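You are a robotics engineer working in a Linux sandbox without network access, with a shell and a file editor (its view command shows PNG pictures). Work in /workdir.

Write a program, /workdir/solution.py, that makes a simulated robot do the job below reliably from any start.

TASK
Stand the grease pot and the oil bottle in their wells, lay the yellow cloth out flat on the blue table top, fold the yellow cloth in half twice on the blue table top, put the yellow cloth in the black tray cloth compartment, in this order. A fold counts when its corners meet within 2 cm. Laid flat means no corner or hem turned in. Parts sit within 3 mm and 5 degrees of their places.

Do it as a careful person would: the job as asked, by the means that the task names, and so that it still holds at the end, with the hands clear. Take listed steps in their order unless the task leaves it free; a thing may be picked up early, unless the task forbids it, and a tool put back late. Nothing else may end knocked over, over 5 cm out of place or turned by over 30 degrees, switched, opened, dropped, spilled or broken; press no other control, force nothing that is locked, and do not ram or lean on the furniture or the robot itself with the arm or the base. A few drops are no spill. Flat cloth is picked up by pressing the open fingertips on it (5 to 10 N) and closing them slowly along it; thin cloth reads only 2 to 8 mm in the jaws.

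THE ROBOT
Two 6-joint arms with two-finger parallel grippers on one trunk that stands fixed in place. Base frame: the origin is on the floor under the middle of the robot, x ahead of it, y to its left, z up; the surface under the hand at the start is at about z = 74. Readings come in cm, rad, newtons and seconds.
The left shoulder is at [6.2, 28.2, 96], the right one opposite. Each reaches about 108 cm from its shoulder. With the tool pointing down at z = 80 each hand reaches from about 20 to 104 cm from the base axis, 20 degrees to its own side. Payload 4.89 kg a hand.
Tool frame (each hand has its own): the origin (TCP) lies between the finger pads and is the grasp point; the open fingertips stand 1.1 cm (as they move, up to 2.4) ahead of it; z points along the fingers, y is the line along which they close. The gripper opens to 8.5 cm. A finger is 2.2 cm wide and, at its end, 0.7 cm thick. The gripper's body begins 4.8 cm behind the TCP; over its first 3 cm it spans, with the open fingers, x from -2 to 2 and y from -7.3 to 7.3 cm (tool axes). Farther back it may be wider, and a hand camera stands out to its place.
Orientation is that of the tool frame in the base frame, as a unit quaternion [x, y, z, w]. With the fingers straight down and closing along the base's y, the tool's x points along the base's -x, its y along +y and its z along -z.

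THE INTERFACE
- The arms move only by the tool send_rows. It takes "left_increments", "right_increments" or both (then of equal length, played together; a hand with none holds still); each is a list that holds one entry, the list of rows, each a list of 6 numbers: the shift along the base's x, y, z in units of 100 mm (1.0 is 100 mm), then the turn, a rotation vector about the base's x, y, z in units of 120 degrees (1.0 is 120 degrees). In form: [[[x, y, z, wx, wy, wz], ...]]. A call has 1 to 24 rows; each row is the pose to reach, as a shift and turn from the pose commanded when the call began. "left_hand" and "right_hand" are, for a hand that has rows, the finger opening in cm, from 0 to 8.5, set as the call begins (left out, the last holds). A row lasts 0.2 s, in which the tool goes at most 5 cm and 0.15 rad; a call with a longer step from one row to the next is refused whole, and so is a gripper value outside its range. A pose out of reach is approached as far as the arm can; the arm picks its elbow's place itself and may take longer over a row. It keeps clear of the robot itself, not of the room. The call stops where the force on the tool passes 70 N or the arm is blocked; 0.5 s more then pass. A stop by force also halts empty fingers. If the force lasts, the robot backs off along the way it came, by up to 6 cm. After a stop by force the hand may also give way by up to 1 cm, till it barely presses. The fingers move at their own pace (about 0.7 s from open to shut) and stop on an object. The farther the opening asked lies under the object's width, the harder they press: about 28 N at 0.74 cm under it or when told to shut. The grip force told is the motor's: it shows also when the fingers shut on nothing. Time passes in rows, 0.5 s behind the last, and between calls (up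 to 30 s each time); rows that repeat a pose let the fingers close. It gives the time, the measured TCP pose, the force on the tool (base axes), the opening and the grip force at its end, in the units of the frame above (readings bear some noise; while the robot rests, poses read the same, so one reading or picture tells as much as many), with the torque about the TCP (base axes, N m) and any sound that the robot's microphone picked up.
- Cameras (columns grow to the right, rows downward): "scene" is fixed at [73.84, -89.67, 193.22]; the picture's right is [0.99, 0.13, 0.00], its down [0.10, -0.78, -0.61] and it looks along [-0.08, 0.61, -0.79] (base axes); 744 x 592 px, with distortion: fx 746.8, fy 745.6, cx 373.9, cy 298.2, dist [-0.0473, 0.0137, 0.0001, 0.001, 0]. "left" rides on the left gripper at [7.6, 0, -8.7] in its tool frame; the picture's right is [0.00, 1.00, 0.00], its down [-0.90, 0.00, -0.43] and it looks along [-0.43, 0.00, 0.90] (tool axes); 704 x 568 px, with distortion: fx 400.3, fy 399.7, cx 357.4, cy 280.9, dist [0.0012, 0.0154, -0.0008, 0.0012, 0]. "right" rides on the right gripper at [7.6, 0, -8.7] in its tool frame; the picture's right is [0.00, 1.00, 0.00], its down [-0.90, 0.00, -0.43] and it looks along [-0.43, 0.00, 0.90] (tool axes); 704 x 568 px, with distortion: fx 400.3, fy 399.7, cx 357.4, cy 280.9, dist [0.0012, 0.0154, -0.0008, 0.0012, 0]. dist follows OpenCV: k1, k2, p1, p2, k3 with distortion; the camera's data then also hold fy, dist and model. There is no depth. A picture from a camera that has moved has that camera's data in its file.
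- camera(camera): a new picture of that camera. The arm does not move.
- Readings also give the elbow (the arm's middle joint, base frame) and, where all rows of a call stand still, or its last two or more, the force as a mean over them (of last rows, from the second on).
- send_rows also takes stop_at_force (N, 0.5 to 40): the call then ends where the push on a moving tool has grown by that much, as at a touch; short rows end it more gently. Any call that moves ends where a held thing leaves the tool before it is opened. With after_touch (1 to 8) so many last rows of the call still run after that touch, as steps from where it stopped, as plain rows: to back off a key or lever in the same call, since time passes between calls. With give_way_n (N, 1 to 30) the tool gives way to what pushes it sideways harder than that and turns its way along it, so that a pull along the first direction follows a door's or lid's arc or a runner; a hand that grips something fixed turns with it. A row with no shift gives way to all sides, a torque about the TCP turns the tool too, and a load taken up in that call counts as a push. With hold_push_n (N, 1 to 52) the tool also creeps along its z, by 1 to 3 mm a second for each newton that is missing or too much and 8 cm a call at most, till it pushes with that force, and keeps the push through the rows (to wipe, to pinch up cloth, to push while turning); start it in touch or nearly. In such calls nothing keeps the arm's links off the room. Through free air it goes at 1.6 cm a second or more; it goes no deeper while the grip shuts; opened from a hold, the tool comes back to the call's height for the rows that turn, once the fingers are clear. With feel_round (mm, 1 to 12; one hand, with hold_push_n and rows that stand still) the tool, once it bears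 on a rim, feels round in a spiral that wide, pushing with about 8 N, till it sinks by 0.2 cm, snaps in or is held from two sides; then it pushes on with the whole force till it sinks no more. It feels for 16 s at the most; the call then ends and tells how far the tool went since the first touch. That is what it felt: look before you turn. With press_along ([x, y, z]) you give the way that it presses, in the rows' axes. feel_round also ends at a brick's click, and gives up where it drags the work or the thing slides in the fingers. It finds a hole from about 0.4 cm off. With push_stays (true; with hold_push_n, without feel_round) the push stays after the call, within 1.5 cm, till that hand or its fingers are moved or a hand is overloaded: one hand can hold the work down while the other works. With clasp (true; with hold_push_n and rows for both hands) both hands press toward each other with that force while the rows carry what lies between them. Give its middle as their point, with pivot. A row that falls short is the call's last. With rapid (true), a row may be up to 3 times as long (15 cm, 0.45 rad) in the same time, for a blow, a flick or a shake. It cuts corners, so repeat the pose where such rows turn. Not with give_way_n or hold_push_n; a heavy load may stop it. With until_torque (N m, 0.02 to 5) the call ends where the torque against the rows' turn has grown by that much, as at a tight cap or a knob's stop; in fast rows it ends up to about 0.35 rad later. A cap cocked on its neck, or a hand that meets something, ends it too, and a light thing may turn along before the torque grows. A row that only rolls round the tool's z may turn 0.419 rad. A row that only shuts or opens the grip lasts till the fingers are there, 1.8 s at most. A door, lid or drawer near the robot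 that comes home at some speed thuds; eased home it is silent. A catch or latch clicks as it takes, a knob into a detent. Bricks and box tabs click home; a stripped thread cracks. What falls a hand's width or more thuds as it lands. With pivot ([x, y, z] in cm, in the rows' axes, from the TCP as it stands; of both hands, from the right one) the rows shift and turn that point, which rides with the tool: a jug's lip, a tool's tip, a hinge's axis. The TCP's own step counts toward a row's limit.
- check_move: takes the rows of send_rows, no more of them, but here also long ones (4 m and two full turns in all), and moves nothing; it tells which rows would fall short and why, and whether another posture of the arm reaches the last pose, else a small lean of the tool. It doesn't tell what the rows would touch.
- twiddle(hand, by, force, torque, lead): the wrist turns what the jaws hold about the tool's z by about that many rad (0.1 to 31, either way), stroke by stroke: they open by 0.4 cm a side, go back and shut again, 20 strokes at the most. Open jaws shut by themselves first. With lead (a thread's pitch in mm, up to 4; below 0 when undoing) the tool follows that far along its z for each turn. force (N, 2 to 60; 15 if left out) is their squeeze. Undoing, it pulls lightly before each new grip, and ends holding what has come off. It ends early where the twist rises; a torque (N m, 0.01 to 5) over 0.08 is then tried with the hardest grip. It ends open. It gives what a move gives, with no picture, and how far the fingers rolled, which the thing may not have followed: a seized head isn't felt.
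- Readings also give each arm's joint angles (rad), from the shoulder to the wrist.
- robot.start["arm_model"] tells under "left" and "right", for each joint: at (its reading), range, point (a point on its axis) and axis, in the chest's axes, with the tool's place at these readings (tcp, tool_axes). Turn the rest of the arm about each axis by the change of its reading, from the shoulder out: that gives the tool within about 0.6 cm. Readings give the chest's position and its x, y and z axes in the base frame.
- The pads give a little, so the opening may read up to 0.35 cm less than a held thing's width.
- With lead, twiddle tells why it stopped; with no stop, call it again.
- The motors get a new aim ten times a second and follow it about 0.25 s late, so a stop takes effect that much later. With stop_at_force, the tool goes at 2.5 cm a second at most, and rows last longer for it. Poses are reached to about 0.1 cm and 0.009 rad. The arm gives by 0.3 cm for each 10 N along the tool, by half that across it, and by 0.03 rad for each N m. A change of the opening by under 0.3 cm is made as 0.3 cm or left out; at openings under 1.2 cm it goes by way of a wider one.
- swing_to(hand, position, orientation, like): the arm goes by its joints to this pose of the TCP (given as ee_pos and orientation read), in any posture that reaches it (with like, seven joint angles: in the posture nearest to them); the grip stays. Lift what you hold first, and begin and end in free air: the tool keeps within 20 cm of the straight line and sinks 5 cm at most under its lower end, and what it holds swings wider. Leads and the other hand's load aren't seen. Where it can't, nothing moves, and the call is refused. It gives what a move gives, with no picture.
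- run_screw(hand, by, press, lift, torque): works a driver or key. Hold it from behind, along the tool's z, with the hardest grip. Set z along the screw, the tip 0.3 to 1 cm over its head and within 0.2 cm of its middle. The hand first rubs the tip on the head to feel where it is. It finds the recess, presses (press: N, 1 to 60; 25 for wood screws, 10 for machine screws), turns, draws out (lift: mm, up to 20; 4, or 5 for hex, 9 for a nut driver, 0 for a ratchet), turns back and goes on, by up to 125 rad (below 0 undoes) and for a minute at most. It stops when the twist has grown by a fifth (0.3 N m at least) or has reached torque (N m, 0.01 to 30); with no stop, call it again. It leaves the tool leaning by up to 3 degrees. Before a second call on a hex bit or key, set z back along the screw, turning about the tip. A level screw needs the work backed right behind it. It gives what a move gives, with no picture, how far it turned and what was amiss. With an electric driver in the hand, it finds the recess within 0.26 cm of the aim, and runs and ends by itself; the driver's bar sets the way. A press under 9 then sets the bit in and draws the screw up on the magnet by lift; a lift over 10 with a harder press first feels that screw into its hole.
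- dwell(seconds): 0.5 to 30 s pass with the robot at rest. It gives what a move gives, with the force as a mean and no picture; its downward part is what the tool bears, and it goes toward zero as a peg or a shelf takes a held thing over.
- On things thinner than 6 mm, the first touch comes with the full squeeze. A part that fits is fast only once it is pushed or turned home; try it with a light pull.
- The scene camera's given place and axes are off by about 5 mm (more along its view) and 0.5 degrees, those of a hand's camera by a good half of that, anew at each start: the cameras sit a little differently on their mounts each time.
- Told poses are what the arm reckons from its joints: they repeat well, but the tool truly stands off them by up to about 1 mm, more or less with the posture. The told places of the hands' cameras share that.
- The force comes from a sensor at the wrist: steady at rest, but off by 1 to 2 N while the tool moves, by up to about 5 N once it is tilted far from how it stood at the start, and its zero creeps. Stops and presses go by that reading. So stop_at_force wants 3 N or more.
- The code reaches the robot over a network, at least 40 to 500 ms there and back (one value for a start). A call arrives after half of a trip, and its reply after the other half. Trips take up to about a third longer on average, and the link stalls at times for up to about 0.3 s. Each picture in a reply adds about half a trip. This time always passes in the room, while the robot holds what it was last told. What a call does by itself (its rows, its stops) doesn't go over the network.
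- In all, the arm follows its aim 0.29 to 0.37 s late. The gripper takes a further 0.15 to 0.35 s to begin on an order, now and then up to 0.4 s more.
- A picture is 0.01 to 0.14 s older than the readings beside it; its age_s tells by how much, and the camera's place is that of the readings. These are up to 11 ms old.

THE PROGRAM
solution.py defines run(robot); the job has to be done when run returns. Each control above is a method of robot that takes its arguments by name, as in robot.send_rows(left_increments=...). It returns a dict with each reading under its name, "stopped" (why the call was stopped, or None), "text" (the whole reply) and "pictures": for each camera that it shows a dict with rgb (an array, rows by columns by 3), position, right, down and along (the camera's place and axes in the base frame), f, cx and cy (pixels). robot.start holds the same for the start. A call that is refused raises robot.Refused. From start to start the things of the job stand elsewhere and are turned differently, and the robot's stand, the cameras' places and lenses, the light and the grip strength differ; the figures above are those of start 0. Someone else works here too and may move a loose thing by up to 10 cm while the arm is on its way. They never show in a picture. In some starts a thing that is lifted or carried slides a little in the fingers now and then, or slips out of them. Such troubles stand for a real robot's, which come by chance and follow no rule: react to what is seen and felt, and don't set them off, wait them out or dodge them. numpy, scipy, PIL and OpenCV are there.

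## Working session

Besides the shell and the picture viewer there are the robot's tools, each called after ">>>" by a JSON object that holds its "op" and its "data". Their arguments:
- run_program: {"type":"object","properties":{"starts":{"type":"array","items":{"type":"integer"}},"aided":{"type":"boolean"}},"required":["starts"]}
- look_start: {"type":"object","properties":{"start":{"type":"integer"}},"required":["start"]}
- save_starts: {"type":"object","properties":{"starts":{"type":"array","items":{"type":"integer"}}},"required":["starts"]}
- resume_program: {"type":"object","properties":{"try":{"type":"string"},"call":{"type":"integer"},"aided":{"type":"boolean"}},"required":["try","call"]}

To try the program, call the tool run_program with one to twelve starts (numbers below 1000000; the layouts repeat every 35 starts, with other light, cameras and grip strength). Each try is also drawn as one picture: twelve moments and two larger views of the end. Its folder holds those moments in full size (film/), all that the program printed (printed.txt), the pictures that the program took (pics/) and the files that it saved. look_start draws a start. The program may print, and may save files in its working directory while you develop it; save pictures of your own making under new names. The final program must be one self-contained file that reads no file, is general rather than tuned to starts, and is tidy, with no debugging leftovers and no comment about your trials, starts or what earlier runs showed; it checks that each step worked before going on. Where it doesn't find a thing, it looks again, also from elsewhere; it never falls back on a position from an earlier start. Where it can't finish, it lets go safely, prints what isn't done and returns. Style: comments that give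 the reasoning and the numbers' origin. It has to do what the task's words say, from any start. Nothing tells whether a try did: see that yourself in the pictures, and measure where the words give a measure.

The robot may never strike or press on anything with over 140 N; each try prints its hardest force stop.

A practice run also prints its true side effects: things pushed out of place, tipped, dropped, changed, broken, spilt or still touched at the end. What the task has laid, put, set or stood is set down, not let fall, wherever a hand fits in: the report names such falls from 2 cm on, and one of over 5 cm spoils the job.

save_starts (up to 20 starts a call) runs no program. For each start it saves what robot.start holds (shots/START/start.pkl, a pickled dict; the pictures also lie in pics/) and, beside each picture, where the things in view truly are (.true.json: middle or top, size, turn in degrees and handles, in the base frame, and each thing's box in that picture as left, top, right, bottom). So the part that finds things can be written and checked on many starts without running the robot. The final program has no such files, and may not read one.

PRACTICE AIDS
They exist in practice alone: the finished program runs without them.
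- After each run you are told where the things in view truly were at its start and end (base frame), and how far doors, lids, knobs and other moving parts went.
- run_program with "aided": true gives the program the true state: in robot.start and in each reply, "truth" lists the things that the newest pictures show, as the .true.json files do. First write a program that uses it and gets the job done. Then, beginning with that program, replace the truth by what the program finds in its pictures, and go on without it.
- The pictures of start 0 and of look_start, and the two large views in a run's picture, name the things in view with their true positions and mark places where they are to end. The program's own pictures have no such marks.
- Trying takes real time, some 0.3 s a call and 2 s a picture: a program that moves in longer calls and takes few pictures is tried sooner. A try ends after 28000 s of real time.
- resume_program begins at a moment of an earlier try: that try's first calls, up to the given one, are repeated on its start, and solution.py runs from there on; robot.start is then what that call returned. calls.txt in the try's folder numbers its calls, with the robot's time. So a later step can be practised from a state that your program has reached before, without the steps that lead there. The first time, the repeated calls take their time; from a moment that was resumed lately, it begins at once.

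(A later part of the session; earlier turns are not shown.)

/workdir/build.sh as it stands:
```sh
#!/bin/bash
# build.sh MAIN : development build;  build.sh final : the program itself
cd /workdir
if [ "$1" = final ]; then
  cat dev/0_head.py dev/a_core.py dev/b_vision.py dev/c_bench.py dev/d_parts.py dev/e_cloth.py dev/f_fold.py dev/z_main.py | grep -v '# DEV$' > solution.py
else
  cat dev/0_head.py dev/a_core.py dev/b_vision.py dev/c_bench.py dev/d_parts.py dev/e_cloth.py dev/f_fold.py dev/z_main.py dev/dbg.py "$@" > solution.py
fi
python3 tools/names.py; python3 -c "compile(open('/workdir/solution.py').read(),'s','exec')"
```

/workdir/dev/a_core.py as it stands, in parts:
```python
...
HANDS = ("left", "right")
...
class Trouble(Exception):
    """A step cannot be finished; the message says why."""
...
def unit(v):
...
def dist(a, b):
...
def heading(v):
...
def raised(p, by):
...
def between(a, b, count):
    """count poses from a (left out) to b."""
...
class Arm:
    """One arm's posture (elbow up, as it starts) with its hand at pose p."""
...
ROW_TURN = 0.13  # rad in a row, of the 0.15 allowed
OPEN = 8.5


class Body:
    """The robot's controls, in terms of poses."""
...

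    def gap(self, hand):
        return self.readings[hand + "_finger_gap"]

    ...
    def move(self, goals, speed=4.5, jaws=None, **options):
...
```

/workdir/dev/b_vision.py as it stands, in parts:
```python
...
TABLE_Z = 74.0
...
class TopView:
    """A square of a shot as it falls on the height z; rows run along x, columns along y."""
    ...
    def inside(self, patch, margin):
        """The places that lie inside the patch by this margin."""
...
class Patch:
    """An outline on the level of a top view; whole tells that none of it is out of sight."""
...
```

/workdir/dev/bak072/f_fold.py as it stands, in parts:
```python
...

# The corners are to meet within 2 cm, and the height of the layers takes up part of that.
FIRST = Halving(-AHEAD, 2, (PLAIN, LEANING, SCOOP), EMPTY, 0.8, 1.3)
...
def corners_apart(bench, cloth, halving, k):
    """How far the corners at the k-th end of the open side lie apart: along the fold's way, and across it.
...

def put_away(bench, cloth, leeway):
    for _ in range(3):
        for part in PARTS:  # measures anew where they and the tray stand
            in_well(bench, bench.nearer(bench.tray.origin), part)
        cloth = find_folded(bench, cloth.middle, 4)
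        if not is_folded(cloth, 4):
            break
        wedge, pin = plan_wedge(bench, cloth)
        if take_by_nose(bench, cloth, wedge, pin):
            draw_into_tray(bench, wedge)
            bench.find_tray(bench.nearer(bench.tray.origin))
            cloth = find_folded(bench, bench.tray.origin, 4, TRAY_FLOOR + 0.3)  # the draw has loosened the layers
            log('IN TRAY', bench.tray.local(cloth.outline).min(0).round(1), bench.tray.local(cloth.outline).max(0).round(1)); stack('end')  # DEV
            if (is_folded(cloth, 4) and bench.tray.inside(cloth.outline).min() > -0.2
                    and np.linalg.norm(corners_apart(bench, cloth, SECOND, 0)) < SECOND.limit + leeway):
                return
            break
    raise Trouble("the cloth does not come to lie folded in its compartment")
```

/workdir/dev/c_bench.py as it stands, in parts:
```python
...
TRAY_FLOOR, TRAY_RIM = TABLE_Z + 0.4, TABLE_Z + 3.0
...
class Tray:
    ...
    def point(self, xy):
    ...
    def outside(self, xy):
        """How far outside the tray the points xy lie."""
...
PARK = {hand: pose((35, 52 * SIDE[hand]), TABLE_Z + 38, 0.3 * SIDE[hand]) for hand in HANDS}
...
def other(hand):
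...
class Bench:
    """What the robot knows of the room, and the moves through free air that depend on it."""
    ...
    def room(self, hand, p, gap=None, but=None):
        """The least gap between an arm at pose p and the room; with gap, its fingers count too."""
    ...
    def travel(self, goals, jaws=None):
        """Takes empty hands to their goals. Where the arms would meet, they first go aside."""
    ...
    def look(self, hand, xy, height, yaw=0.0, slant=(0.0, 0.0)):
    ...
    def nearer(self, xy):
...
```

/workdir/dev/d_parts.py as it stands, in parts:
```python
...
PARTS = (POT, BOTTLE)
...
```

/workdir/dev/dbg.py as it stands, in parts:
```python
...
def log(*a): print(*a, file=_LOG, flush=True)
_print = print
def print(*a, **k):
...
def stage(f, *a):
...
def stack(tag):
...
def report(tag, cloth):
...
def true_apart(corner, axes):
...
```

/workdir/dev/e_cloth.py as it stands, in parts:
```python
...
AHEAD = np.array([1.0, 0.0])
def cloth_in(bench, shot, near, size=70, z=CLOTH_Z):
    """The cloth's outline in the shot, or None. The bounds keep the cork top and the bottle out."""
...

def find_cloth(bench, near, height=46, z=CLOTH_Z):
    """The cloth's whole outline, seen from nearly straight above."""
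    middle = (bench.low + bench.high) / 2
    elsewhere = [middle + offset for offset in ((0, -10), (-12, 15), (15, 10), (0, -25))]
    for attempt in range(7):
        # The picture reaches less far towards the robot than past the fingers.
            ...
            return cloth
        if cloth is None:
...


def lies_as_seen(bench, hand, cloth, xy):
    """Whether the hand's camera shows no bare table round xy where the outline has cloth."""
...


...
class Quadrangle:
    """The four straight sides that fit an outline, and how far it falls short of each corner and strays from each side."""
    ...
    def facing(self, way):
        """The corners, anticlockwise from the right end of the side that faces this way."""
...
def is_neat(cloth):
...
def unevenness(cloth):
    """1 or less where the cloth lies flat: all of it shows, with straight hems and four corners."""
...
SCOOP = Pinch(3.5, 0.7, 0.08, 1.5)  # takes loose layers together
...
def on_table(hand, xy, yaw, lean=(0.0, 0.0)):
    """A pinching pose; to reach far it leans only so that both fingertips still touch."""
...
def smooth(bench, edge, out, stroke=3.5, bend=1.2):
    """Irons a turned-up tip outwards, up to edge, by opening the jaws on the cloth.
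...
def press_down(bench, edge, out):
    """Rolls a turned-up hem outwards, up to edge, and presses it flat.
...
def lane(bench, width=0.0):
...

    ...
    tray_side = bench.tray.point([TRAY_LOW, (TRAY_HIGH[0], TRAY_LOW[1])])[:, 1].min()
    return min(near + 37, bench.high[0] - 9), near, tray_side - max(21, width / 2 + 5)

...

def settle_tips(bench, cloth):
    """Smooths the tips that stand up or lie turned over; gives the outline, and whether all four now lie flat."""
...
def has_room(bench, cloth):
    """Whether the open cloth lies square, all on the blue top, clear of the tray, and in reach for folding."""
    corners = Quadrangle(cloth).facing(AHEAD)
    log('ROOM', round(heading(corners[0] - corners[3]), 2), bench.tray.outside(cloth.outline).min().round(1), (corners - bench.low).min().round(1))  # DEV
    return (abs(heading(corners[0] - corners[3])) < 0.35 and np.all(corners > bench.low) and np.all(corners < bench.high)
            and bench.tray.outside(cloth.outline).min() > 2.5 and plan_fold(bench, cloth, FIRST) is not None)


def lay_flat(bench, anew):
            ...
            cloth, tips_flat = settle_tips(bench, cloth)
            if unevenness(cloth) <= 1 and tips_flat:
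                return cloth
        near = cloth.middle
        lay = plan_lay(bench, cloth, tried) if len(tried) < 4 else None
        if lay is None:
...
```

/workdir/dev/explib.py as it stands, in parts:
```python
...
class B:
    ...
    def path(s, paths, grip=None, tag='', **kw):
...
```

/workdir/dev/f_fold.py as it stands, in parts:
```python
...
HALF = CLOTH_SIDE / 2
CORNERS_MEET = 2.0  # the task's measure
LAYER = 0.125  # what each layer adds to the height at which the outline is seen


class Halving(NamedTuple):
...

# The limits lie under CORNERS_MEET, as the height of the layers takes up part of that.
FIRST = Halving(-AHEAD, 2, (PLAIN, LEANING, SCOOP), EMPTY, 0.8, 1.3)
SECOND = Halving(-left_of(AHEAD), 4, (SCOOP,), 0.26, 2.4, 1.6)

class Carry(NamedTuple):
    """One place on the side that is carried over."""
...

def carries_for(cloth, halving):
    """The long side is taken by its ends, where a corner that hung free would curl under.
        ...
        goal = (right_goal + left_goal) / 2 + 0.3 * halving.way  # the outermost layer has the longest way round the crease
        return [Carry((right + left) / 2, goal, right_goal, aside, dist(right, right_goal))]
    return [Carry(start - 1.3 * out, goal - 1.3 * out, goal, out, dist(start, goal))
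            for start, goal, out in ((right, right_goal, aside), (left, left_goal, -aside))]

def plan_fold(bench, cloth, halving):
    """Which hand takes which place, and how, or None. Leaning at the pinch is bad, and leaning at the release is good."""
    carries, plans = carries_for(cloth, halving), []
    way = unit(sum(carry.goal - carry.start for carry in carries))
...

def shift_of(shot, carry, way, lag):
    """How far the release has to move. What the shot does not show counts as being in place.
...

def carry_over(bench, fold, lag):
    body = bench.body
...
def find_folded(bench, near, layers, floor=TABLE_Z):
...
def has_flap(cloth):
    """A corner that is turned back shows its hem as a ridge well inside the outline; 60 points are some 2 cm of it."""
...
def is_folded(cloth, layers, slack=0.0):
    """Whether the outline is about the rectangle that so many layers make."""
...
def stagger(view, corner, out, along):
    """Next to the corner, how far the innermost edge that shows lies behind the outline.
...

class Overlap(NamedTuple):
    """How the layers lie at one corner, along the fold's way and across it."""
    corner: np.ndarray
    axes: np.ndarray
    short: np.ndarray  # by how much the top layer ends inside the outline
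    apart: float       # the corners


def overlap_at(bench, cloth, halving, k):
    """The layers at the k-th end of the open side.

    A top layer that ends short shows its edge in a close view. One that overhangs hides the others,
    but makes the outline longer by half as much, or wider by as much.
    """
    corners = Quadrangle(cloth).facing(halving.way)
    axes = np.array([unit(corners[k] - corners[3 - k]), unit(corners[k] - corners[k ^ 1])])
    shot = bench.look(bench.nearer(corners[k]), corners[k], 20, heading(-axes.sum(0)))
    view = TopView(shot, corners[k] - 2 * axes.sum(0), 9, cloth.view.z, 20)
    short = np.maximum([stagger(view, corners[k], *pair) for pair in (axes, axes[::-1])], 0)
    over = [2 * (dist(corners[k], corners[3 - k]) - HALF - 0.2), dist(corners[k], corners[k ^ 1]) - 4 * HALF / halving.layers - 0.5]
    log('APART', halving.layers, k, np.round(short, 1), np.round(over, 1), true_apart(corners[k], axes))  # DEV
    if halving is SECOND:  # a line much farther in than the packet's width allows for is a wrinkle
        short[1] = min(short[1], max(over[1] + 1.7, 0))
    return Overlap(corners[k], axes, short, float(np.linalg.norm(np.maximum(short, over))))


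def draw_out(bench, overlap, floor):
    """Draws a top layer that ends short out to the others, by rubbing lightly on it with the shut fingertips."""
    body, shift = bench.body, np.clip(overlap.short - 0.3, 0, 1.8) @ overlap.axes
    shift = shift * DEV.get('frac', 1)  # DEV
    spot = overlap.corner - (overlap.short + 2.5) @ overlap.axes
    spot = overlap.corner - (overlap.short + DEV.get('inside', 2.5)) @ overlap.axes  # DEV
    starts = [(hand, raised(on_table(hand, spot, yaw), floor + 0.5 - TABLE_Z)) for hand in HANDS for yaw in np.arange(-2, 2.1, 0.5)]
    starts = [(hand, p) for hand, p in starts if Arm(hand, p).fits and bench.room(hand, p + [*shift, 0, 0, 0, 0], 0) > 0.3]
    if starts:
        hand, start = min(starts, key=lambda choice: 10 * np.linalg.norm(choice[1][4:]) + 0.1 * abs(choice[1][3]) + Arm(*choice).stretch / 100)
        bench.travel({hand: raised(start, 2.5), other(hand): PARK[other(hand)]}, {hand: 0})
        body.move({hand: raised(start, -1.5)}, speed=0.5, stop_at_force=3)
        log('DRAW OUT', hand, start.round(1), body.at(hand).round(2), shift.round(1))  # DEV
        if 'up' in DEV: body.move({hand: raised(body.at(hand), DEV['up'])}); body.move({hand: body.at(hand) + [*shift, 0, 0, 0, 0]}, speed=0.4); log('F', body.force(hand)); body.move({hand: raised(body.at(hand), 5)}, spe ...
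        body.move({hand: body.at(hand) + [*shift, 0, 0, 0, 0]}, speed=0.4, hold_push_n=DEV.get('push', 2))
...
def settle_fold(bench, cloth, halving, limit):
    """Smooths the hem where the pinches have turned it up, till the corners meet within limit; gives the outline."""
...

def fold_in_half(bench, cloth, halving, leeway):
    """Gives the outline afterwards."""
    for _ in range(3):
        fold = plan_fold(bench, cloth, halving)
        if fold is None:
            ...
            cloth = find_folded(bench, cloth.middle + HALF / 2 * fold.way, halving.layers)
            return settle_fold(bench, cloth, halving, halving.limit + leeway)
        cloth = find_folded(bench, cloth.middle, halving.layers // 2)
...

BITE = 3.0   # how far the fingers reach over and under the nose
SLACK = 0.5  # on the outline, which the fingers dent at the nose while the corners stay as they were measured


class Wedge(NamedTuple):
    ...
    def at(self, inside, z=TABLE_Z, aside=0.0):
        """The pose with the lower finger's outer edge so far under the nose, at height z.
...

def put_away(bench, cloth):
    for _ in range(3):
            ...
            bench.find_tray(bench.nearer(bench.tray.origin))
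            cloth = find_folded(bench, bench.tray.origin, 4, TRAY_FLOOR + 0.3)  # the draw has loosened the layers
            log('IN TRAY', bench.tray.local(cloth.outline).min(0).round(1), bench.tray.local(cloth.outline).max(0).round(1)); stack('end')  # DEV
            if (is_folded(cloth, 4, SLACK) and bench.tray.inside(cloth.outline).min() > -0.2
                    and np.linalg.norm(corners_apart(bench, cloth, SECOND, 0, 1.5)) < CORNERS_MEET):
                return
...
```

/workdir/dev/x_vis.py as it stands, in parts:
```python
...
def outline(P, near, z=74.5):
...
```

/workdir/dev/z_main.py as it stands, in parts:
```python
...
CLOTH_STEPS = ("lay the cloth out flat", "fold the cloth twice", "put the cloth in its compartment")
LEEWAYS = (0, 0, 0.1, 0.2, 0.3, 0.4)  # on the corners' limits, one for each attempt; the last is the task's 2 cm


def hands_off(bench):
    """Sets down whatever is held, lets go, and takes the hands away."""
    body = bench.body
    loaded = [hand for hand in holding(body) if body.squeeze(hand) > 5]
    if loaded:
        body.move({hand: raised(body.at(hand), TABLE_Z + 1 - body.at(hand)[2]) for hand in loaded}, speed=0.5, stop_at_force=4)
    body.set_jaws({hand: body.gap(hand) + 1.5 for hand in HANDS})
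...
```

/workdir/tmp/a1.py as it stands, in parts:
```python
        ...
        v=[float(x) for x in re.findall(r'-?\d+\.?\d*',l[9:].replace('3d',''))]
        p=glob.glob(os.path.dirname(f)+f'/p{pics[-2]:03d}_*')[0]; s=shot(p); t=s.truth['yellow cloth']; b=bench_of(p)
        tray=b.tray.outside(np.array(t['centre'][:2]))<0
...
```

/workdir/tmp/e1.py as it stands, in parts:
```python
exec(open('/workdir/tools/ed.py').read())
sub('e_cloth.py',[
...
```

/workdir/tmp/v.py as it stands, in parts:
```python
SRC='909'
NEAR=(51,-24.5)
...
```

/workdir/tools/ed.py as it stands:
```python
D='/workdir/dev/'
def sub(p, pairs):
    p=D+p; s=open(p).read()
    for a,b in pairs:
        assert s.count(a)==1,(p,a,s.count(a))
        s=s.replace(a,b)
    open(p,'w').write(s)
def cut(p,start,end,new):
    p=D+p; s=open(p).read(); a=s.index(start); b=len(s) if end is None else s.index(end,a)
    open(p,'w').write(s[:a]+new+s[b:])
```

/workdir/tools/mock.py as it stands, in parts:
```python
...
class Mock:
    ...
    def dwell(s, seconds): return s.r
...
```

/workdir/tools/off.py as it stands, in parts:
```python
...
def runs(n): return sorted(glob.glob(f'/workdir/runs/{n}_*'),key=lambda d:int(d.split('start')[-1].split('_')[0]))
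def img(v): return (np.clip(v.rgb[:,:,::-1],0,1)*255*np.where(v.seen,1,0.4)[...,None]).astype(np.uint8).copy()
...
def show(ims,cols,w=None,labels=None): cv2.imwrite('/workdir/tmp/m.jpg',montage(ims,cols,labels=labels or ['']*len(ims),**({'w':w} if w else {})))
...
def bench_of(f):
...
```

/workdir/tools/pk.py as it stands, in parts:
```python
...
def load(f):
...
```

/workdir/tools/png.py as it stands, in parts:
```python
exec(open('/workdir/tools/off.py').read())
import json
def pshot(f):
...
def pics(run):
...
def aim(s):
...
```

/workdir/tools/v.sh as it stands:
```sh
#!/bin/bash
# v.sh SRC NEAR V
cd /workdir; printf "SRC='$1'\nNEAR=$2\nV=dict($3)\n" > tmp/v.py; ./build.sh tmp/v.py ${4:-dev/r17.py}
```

```bash
cd /workdir && cat > tmp/fx.py <<'EOF'
exec(open('/workdir/tools/ed.py').read())
cut('f_fold.py','class Overlap(','def fold_in_half(','''class Overlap(NamedTuple):
    """How the layers lie at one corner, along the fold's way and across it."""
    corner: np.ndarray
    axes: np.ndarray
    short: np.ndarray  # by how much the top layer ends inside the outline
    gaps: np.ndarray   # between the layers' corners

    def apart(self):
        return np.linalg.norm(self.gaps)


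def overlap_at(bench, cloth, halving, k):
    """The layers at the k-th end of the open side.

    A top layer that ends short shows its edge in a close view. One that overhangs hides the others,
    but makes the outline longer by half as much, or wider by as much.
    """
    corners = Quadrangle(cloth).facing(halving.way)
    axes = np.array([unit(corners[k] - corners[3 - k]), unit(corners[k] - corners[k ^ 1])])
    shot = bench.look(bench.nearer(corners[k]), corners[k], 20, heading(-axes.sum(0)))
    view = TopView(shot, corners[k] - 2 * axes.sum(0), 9, cloth.view.z, 20)
    short = np.maximum([stagger(view, corners[k], *pair) for pair in (axes, axes[::-1])], 0)
    over = [2 * (dist(corners[k], corners[3 - k]) - HALF - 0.2), dist(corners[k], corners[k ^ 1]) - 4 * HALF / halving.layers - 0.5]
    log('APART', halving.layers, k, np.round(short, 1), np.round(over, 1), true_apart(corners[k], axes))  # DEV
    if halving is SECOND and short[1] > max(over[1], 0) + 2.2:  # the packet would be wider if that were an edge and no wrinkle
        short[1] = 0
    return Overlap(corners[k], axes, short, np.maximum(short, over))


def settle_hem(bench, cloth, limit):
    """After the first fold, smooths the corners that the pinches have turned up, till they meet within limit; gives the outline."""
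    report('carried2', cloth)  # DEV
    open_ends = {0: 0.0, 1: 0.0}  # with the gap along the fold's way
    for _ in range(3):
        if not is_neat(cloth):
            break
        corners = Quadrangle(cloth).facing(FIRST.way)
        for k, gap in open_ends.items():
            out, along = unit(corners[k] - corners[3 - k]), unit(corners[k ^ 1] - corners[k])
            smooth(bench, corners[k] + 1.05 * along, out, 3.8 + max(gap - 1, 0))
        cloth = find_folded(bench, cloth.middle, 2)
        report('smoothed2', cloth)  # DEV
        if is_folded(cloth, 2):
            overlaps = {k: overlap_at(bench, cloth, FIRST, k) for k in open_ends}
            open_ends = {k: overlap.gaps[0] for k, overlap in overlaps.items() if overlap.apart() > limit}
            if not open_ends:
                return cloth
    raise Trouble("the corners of the first fold do not meet")


def draw_out(bench, overlap, floor):
    """Draws a top layer that ends short out to the others: shut fingertips that rub with 2 N take it along and leave the lowest."""
    body, shift = bench.body, np.r_[np.clip(overlap.short - 0.3, 0, 1.8) @ overlap.axes, 0, 0, 0, 0]
    spot = overlap.corner - (overlap.short + 2.5) @ overlap.axes
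    starts = [(hand, raised(on_table(hand, spot, yaw), floor + 0.5 - TABLE_Z)) for hand in HANDS for yaw in np.linspace(-2, 2, 9)]
    starts = [(hand, p) for hand, p in starts if Arm(hand, p).fits and bench.room(hand, p + shift, 0) > 0.3]
    if starts:
        hand, start = min(starts, key=lambda choice: 10 * np.linalg.norm(choice[1][4:]) + 0.1 * abs(choice[1][3]) + Arm(*choice).stretch / 100)
        bench.travel({hand: raised(start, 2.5), other(hand): PARK[other(hand)]}, {hand: 0})
        body.move({hand: raised(start, -1.5)}, speed=0.5, stop_at_force=3)
        log('DRAW OUT', hand, start.round(1), body.at(hand).round(2), shift.round(1))  # DEV
        body.move({hand: body.at(hand) + shift}, speed=0.4, hold_push_n=2)
        body.move({hand: raised(body.at(hand), 5)}, speed=2)


def even_out(bench, cloth, floor):
    """Draws the packet's top layer out while it ends over 1 cm short; gives the outline and how far the corners lie apart."""
    for draws_left in (2, 1, 0):
        if not is_folded(cloth, 4, SLACK):
            return cloth, np.inf
        overlap = overlap_at(bench, cloth, SECOND, 0)
        if np.linalg.norm(overlap.short) < 1 or not draws_left:
            return cloth, overlap.apart()
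        draw_out(bench, overlap, floor)
        cloth = find_folded(bench, cloth.middle, 4, floor)
        stack('drawn')  # DEV


def settle_packet(bench, cloth, limit):
    """After the second fold, presses the open side flat till the corners meet within limit; gives the outline."""
    report('carried4', cloth)  # DEV
    for place in (HALF / 2, 2):  # where the pinch was, and next to the corners
        if not is_neat(cloth):
            break
        corners = Quadrangle(cloth).facing(SECOND.way)
        out, along = unit(corners[0] - corners[3]), unit(corners[1] - corners[0])
        press_down(bench, corners[0] + place * along, out)
        if place > 2:
            smooth(bench, corners[0] - unit(out - along), unit(out - along), 0, 1.1)
        cloth = find_folded(bench, cloth.middle, 4)
        report('smoothed4', cloth)  # DEV
        if has_flap(cloth):
            break  # more pressing would only hide it
        cloth, apart = even_out(bench, cloth, TABLE_Z)
        if apart < limit and is_folded(cloth, 4):
            return cloth
    raise Trouble("the corners of the second fold do not meet")


''')
sub('f_fold.py', [
("(SCOOP,), 0.26, 2.4, 1.6)", "(SCOOP,), 0.2, 2.4, 1.6)"),
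("CORNERS_MEET = 2.0  # the task's measure\n", ""),
("# The limits lie under CORNERS_MEET, as the height of the layers takes up part of that.", "# The corners are to meet within 2 cm, and the height of the layers takes up part of that."),
("BITE = 3.0   # how far the fingers reach over and under the nose\nSLACK = 0.5  # on the outline, which the fingers dent at the nose while the corners stay as they were measured\n",
 "BITE = 3.0  # how far the fingers reach over and under the nose\n"),
("LAYER = 0.125  # what each layer adds to the height at which the outline is seen\n",
 "LAYER = 0.125  # what each layer adds to the height at which the outline is seen\nSLACK = 0.5    # on a packet's outline where its corners are measured as well; the fingers dent its edges\n"),
("def carries_for(cloth, halving):", "def carries_for(cloth, halving, off_middle):"),
('''        return [Carry((right + left) / 2, goal, right_goal, aside, dist(right, right_goal))]
    return [Carry(start - 1.3 * out, goal - 1.3 * out, goal, out, dist(start, goal))''',
'''        return [Carry((right + left) / 2 + off_middle * aside, goal + off_middle * aside, right_goal, aside, dist(right, right_goal))]
    ahead = 0.2 * SECOND.way  # this layer will have the shortest way round the second crease
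    return [Carry(start - 1.3 * out, goal - 1.3 * out + ahead, goal, out, dist(start, goal))'''),
("def plan_fold(bench, cloth, halving):", "def plan_fold(bench, cloth, halving, off_middle=0.0):"),
("carries, plans = carries_for(cloth, halving), []", "carries, plans = carries_for(cloth, halving, off_middle), []"),
('''    for _ in range(3):
        fold = plan_fold(bench, cloth, halving)''','''    for off_middle in (0, 2.5, -2.5):  # a pinch that has failed leaves the edge dented there
        fold = plan_fold(bench, cloth, halving, off_middle)'''),
("            return settle_fold(bench, cloth, halving, halving.limit + leeway)", "            return (settle_hem if halving is FIRST else settle_packet)(bench, cloth, halving.limit + leeway)"),
("def put_away(bench, cloth):", "def put_away(bench, cloth, leeway):"),
('''            cloth = find_folded(bench, bench.tray.origin, 4, TRAY_FLOOR + 0.3)  # the draw has loosened the layers
''','''            floor = TRAY_FLOOR + 0.3  # the draw has loosened the layers
            cloth, apart = even_out(bench, find_folded(bench, bench.tray.origin, 4, floor), floor)
'''),
('''            if (is_folded(cloth, 4, SLACK) and bench.tray.inside(cloth.outline).min() > -0.2
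                    and np.linalg.norm(corners_apart(bench, cloth, SECOND, 0, 1.5)) < CORNERS_MEET):''',
'''            if apart < SECOND.limit + leeway and bench.tray.inside(cloth.outline).min() > -0.2:'''),
])
sub('z_main.py', [("put_away(bench, cloth)", "put_away(bench, cloth, leeway)"),
("LEEWAYS = (0, 0, 0.1, 0.2, 0.3, 0.4)", "LEEWAYS = (0, 0, 0, 0.1, 0.2, 0.3, 0.4, 0.4)"),
('''            hands_off(bench)


def run''','''            hands_off(bench)
            if bench.body.late():
                return


def run'''),
])
sub('a_core.py', [("OPEN = 8.5\n", "OPEN = 8.5\nPATIENCE = 2700  # seconds on the robot's clock, after which the cloth is not laid out again\n"),
('''    def gap(self, hand):''','''    def late(self):
        return self.readings["time_s"] > PATIENCE

    def gap(self, hand):''')])
sub('e_cloth.py', [
("    return min(near + 37, bench.high[0] - 9), near, tray_side - max(21, width / 2 + 5)",
 "    spare = np.clip((tray_side + 15) / 5, 0, 2)  # more room, unless the left hand has to reach far over\n    return min(near + 37, bench.high[0] - 9), near, tray_side - max(21 + spare, width / 2 + 5)"),
('''    """Whether the open cloth lies square, all on the blue top, clear of the tray, and in reach for folding."""
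    corners = Quadrangle(cloth).facing(AHEAD)
''','''    """Whether the open cloth lies square, all on the blue top, clear of the tray, and in reach for both folds."""
    corners = Quadrangle(cloth).facing(AHEAD)
    half = np.array([corners[3], corners[[3, 0]].mean(0), corners[[1, 2]].mean(0), corners[2]]) + [0, 0.7]  # the first fold may drag it
    halved = Patch(cloth.view, np.vstack([between(half[k - 1], half[k], 100) for k in range(4)]), True)
'''),
("            and bench.tray.outside(cloth.outline).min() > 2.5 and plan_fold(bench, cloth, FIRST) is not None)",
 "            and bench.tray.outside(cloth.outline).min() > 2.5\n            and plan_fold(bench, cloth, FIRST) is not None and plan_fold(bench, halved, SECOND) is not None)"),
('''        near = cloth.middle
        lay = plan_lay''','''        if bench.body.late():
            break
        near = cloth.middle
        lay = plan_lay'''),
])
EOF
python3 tmp/fx.py && ./build.sh final && grep -h "^ROOM" runs/06[5-8]*/log.txt runs/072*/log.txt | awk '{print $3}' | sort -n | tr '\n' ' '
cat > tmp/v5.py <<'EOF'
exec(open('/workdir/tools/png.py').read())
ims=[];lab=[]
P=pics(f'073_start905'); H=[round(json.load(open(f[:-4]+'.json'))['position'][2]-74) for f in P]
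for i in range(20,len(P)):
    if H[i]==46 and int(os.path.basename(P[i]).split('_')[0])<1000:
        s=pshot(P[i]); ims.append(img(TopView(s,aim(s)+[2,0],46,74.2,6))); lab.append(os.path.basename(P[i])[:-4])
print(len(ims)); show(ims[:42],7,w=250,labels=lab[:42])
EOF
python3 tmp/v5.py
```

```text
undefined []
unused []
-0.7 3.3 3.5 3.6 4.3 4.4 4.5 4.5 4.7 4.8 4.8 4.8 4.8 4.8 4.9 4.9 4.9 5.0 5.0 5.0 5.0 5.1 5.1 5.1 5.1 5.1 5.1 5.2 5.2 5.2 5.3 5.4 5.4 5.4 5.4 5.5 5.5 5.5 5.5 5.7 5.7 5.7 5.8 5.9 6.0 6.0 6.1 6.1 6.2 6.2 6.4 6.5 6.7 6.9 7.3 34
```

View /workdir/tmp/m.jpg

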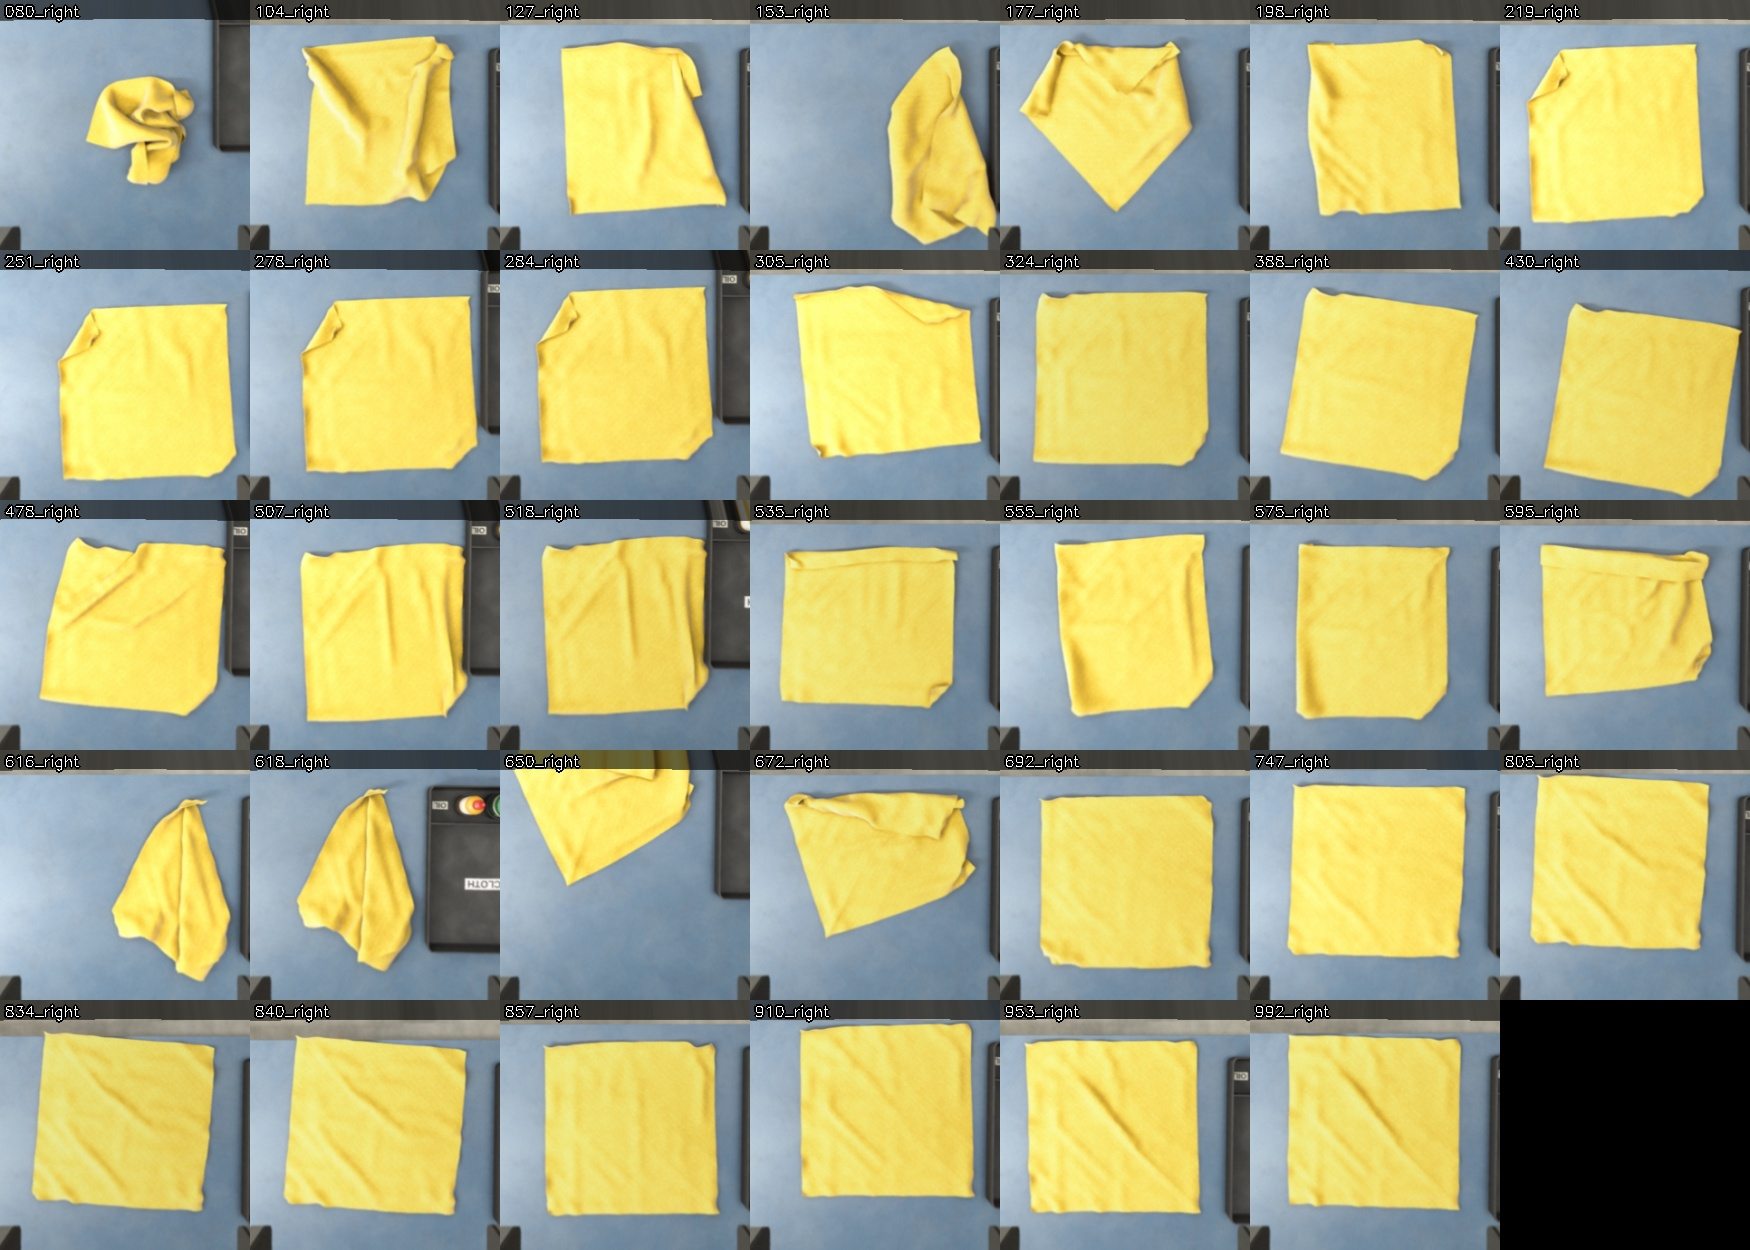

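```bash
cd /workdir && cat > tmp/fx.py <<'EOF'
exec(open('/workdir/tools/ed.py').read())
sub('e_cloth.py', [("            if unevenness(cloth) <= 1 and tips_flat:", "            if unevenness(cloth) <= 1 and tips_flat and has_room(bench, cloth):  # smoothing drags it about")])
EOF
python3 tmp/fx.py; cat > tmp/h1.py <<'EOF'
exec(open('/workdir/tools/off.py').read())
import time
for d in runs('068')+runs('072'):
    F=sorted(glob.glob(d+'/p*.pkl'),key=lambda f:int(os.path.basename(f)[1:].split('_')[0]))
    for a,b in zip(F,F[1:]):
        if 'settle_tips' in a and 'find_cloth' in a and 'fold_in_half' in ''.join(F[F.index(a)+1:F.index(a)+2])+open('/dev/null').read() or ('find_cloth-settle_tips' in a and 'lies_as_seen' in b and any('shift_of' in x or 'carry_over' in x for x in F[F.index(a)+1:F.index(a)+6])):
            s=shot(a); bench=bench_of(a)
            for p in PARTS: bench.posts[p.name]=(bench.tray.point(p.well),p.width/2,TRAY_FLOOR+p.height)
            cloth=cloth_in(bench,s,s.truth['yellow cloth']['centre'][:2]); t=time.time()
            ok=has_room(bench,cloth); t=time.time()-t
            gap=bench.tray.outside(cloth.outline).min(); least=None
            for g in (5,4,3.5,3,2.6):
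                c2=Patch(cloth.view,cloth.outline+[0,gap-g],True)
                if has_room(bench,c2): least=g
                else: break
            print(os.path.basename(d),ok,'%.1fs'%t,'gap %.1f'%gap,'least',least,flush=True)
EOF
timeout 170 python3 tmp/h1.py
cat > dev/r19.py <<'EOF'
def run(robot):
    def go():
        import os, re
        body = Body(robot); body.readings = robot.dwell(seconds=0.5); bench = Bench(body); DEV['bench'] = bench
        bench.mounts, bench.casts, bench.low, bench.high, t = pickle.load(open(f'/workdir/tmp/bench_{SRC}.pkl', 'rb')); bench.tray = Tray(*t)
        for p in PARTS: bench.posts[p.name] = (bench.tray.point(p.well), p.width / 2, TRAY_FLOOR + p.height)
        cloth = find_folded(bench, np.array(NEAR), 4); stack('before')
        try:
            cloth = settle_packet(bench, cloth, 1.6); put_away(bench, cloth, 0); print('OK', body.late())
        except Trouble as t: print(t)
        for l in open('log.txt').read().split('\n'):
            if l.startswith(('STACK', 'FOLDED', 'APART', 'DRAW OUT', 'F ')): _print(re.sub(r'\(\d, |\)|STACK |\.0\b', '', l).replace(', ', ','))
    stage(go)
EOF
tools/v.sh 909 "(51,-24.5)" "" dev/r19.py
```

```text
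068_start811 True 0.6s gap 5.2 least 3.5
068_start811 True 0.6s gap 5.5 least 3
068_start815 True 0.6s gap 3.9 least 3.5
068_start815 True 0.5s gap 5.2 least 3
068_start815 True 0.5s gap 5.9 least 3
068_start822 True 0.6s gap 6.8 least 2.6
068_start823 True 0.5s gap 7.0 least 3
068_start824 True 0.6s gap 5.1 least 3
068_start824 True 0.6s gap 3.8 least 2.6
068_start825 True 0.6s gap 6.8 least 3
068_start825 True 0.5s gap 6.4 least 3
068_start826 True 0.6s gap 5.3 least 3
068_start826 True 0.6s gap 7.6 least 3
068_start827 False 0.0s gap 8.9 least None
068_start828 True 0.5s gap 9.3 least 3.5
068_start830 True 0.8s gap 4.8 least 3.5
068_start838 False 0.0s gap 2.5 least 2.6
068_start838 True 0.7s gap 5.9 least 3.5
072_start829 True 0.7s gap 6.1 least 3.5
072_start831 False 0.0s gap 2.4 least 3
072_start832 True 0.6s gap 5.6 least 3.5
072_start832 True 0.6s gap 5.2 least 3
072_start833 True 0.5s gap 7.3 least 3
072_start834 True 0.5s gap 3.4 least 3
072_start835 False 0.0s gap 7.2 least None
072_start836 True 0.5s gap 4.1 least 3
072_start836 True 0.6s gap 5.9 least 3
072_start837 True 0.5s gap 6.5 least 2.6
072_start839 True 0.6s gap 6.1 least 3
072_start840 True 0.6s gap 7.6 least 3.5
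072_start840 True 0.6s gap 7.0 least 3.5
072_start841 True 0.5s gap 9.6 least 3.5
undefined []
unused ['START', 'V', '_picture', 'restore']
```

>>> {"op": "resume_program", "data": {"try": "073_start909", "call": 374, "aided": true}}

```text
start 909: the program ran to its end; ended at 810 s after 70 calls; force stops 0; side effects: none; picture: runs/076_start909/film.png
truly, at the start (base frame, cm): grease pot middle [66.2, 20.1, 76.7], turned -143.0 degrees; oil bottle middle [64.9, 4.7, 78.2], turned -16.0 degrees; yellow cloth middle [48.9, -12.8, 76.0], its own corners [[56.9, -17.6, 74.7], [48.9, -10.9, 74.1], [50.7, -2.3, 74.1], [39.4, -20.3, 74.1]], 25% lying open; blue table top top [59.8, -6.3, 74.0], turned 90.0 degrees; black tray cloth compartment top [47.0, 17.2, 74.4], turned 90.0 degrees; red tape gun middle [45.2, 49.4, 76.9], turned 10.0 degrees; order label middle [64.3, 67.0, 81.5], turned -90.0 degrees; label feeder middle [66.9, 67.0, 77.7], turned -90.0 degrees; black tray middle [43.8, 17.2, 75.5], turned -90.0 degrees
truly, at the end (base frame, cm): grease pot middle [32.3, 18.5, 77.1], turned -138.0 degrees; oil bottle middle [32.5, 12.7, 78.6], turned -19.0 degrees; yellow cloth middle [46.7, 16.3, 74.8], its own corners [[39.7, 8.8, 74.5], [39.8, 9.0, 75.2], [39.4, 8.7, 75.0], [39.5, 8.2, 74.9]], 26% lying open; blue table top top [59.8, -6.3, 74.0], turned 90.0 degrees; black tray cloth compartment top [46.7, 17.0, 74.4], turned 91.0 degrees; black tray middle [43.5, 16.9, 75.5], turned -89.0 degrees; red tape gun middle [45.2, 49.4, 76.9], turned 10.0 degrees; copper choke middle [54.5, -53.5, 75.8], turned -90.0 degrees; brush clip middle [54.5, -59.7, 75.5], turned -90.0 degrees
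truly, parts that move: brown carton right bottom flap turns from 90 (shut) to 0 (open) degrees: -0 at the start, -0 to -0 on the way, -0 at the end; brown carton right wall turns from 90 (shut) to 0 (open) degrees: 2 at the start, 2 to 2 on the way, 2 at the end; brown carton back bottom flap turns from 90 (shut) to 0 (open) degrees: 0 at the start, 0 to 0 on the way, 0 at the end
OK False
before 3d 1.8 xy 1.7 [[-0.1,-0.2,0],[1,0.5,0.8],[-0.3,0.1,0.5],[-0.4,-0.5,0.4]]
FOLDED? 4 [0.  0.2 0.4 0.4] [0.6 0.4 0.  0.4] [0.1 0.1 0.1 0. ] ridges 0 0
APART 4 0 [1.1 1.3] [ 0.4 -0.3] true [1.1 1.4] dz 0.7 3d 1.7 n4
DRAW OUT right [ 47.2 -28.5  74.5   0.    0.    0. ] [ 4.718e+01 -2.847e+01  7.431e+01  1.000e-02 -0.000e+00  1.000e-02] [-1.  -0.8  0.   0.   0.   0. ]
drawn 3d 1 xy 0.9 [[0.1,0,0],[0.4,0.2,0.7],[-0.3,0.2,0.5],[-0.2,-0.5,0.4]]
FOLDED? 4 [0.  0.2 0.4 0.4] [0.6 0.3 0.  0.4] [0.1 0.1 0.1 0.1] ridges 0 0
APART 4 0 [0.7 0.7] [ 0.4 -0.3] true [0.7 0.7] dz 0.7 3d 1 n4
FOLDED? 4 [0.  0.2 0.4 0.4] [0.6 0.3 0.  0.4] [0.1 0.1 0.1 0.1] ridges 0 0
FOLDED? 4 [0.1 0.2 0.3 0.5] [0.6 0.4 0.  0.5] [0.1 0.1 0.1 0.1] ridges 0 0
FOLDED? 4 [-0.3 -0.   0.2  0.4] [0.4 0.  0.2 0.5] [0.1 0.2 0.2 0.1] ridges 83 0
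APART 4 0 [1.5 0.5] [ 0.5 -0.3] true [1.3 0.5] dz 0.8 3d 1.5 n4
DRAW OUT left [42.1 12.6 75.2  0.   0.   0. ] [42.12 12.56 74.77 -0.   -0.   -0.  ] [-0.2 -1.2  0.   0.   0.   0. ]
drawn 3d 0.9 xy 0.9 [[0.1,0.1,0.4],[0.2,0.3,1.1],[-0.2,0,0.9],[-0.1,-0.5,0.8]]
FOLDED? 4 [0.1 0.1 0.1 0.4] [0.5 0.4 0.  0.3] [0.1 0.1 0.1 0.1] ridges 0 0
APART 4 0 [0.8 0.3] [ 0.4 -0.4] true [0.8 0.4] dz 0.7 3d 0.9 n4
end 3d 0.9 xy 0.9 [[0.1,0.1,0.4],[0.2,0.3,1.1],[-0.2,0,0.9],[-0.1,-0.5,0.8]]
```

```bash
cd /workdir && sed -i 's/^PATIENCE = 2700/PATIENCE = 2400/' dev/a_core.py && ./build.sh final && grep -c "DEV" solution.py; grep -n "stack(\|report(\| log(" solution.py; cp solution.py dev/solution_077.py
```

```text
undefined []
unused []
0
141:            rows.append(np.column_stack([a + along * (b - a), np.full(len(along), radius)]))
142:        return np.vstack(rows)
245:                poses = np.column_stack([np.interp(part, marks, column) for column in path.T])
330:        bent = np.stack([x * swell + 2 * p1 * x * y + p2 * (r2 + 2 * x * x),
337:        rays = np.column_stack([flat, np.ones(len(flat))]) @ self.axes
363:        where = shot.pixels(np.dstack([x, y, np.full(x.shape, z)])).astype(np.float32)
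368:        self.places = np.dstack([x, y])
498:    pixels = [shot.pixels(np.column_stack([middles, [TRAY_FLOOR] * 2])) for _, shot, (_, middles) in sightings]
562:            balls = np.vstack([balls, fingers_at(p, gap)])
721:    offsets = np.dstack(np.mgrid[-32:33, -32:33]) / view.scale
989:    ring = np.vstack([ring, ring[:1]])
992:    return np.column_stack([np.interp(marks, along, column) for column in ring.T])
1497:    halved = Patch(cloth.view, np.vstack([between(half[k - 1], half[k], 100) for k in range(4)]), True)
```

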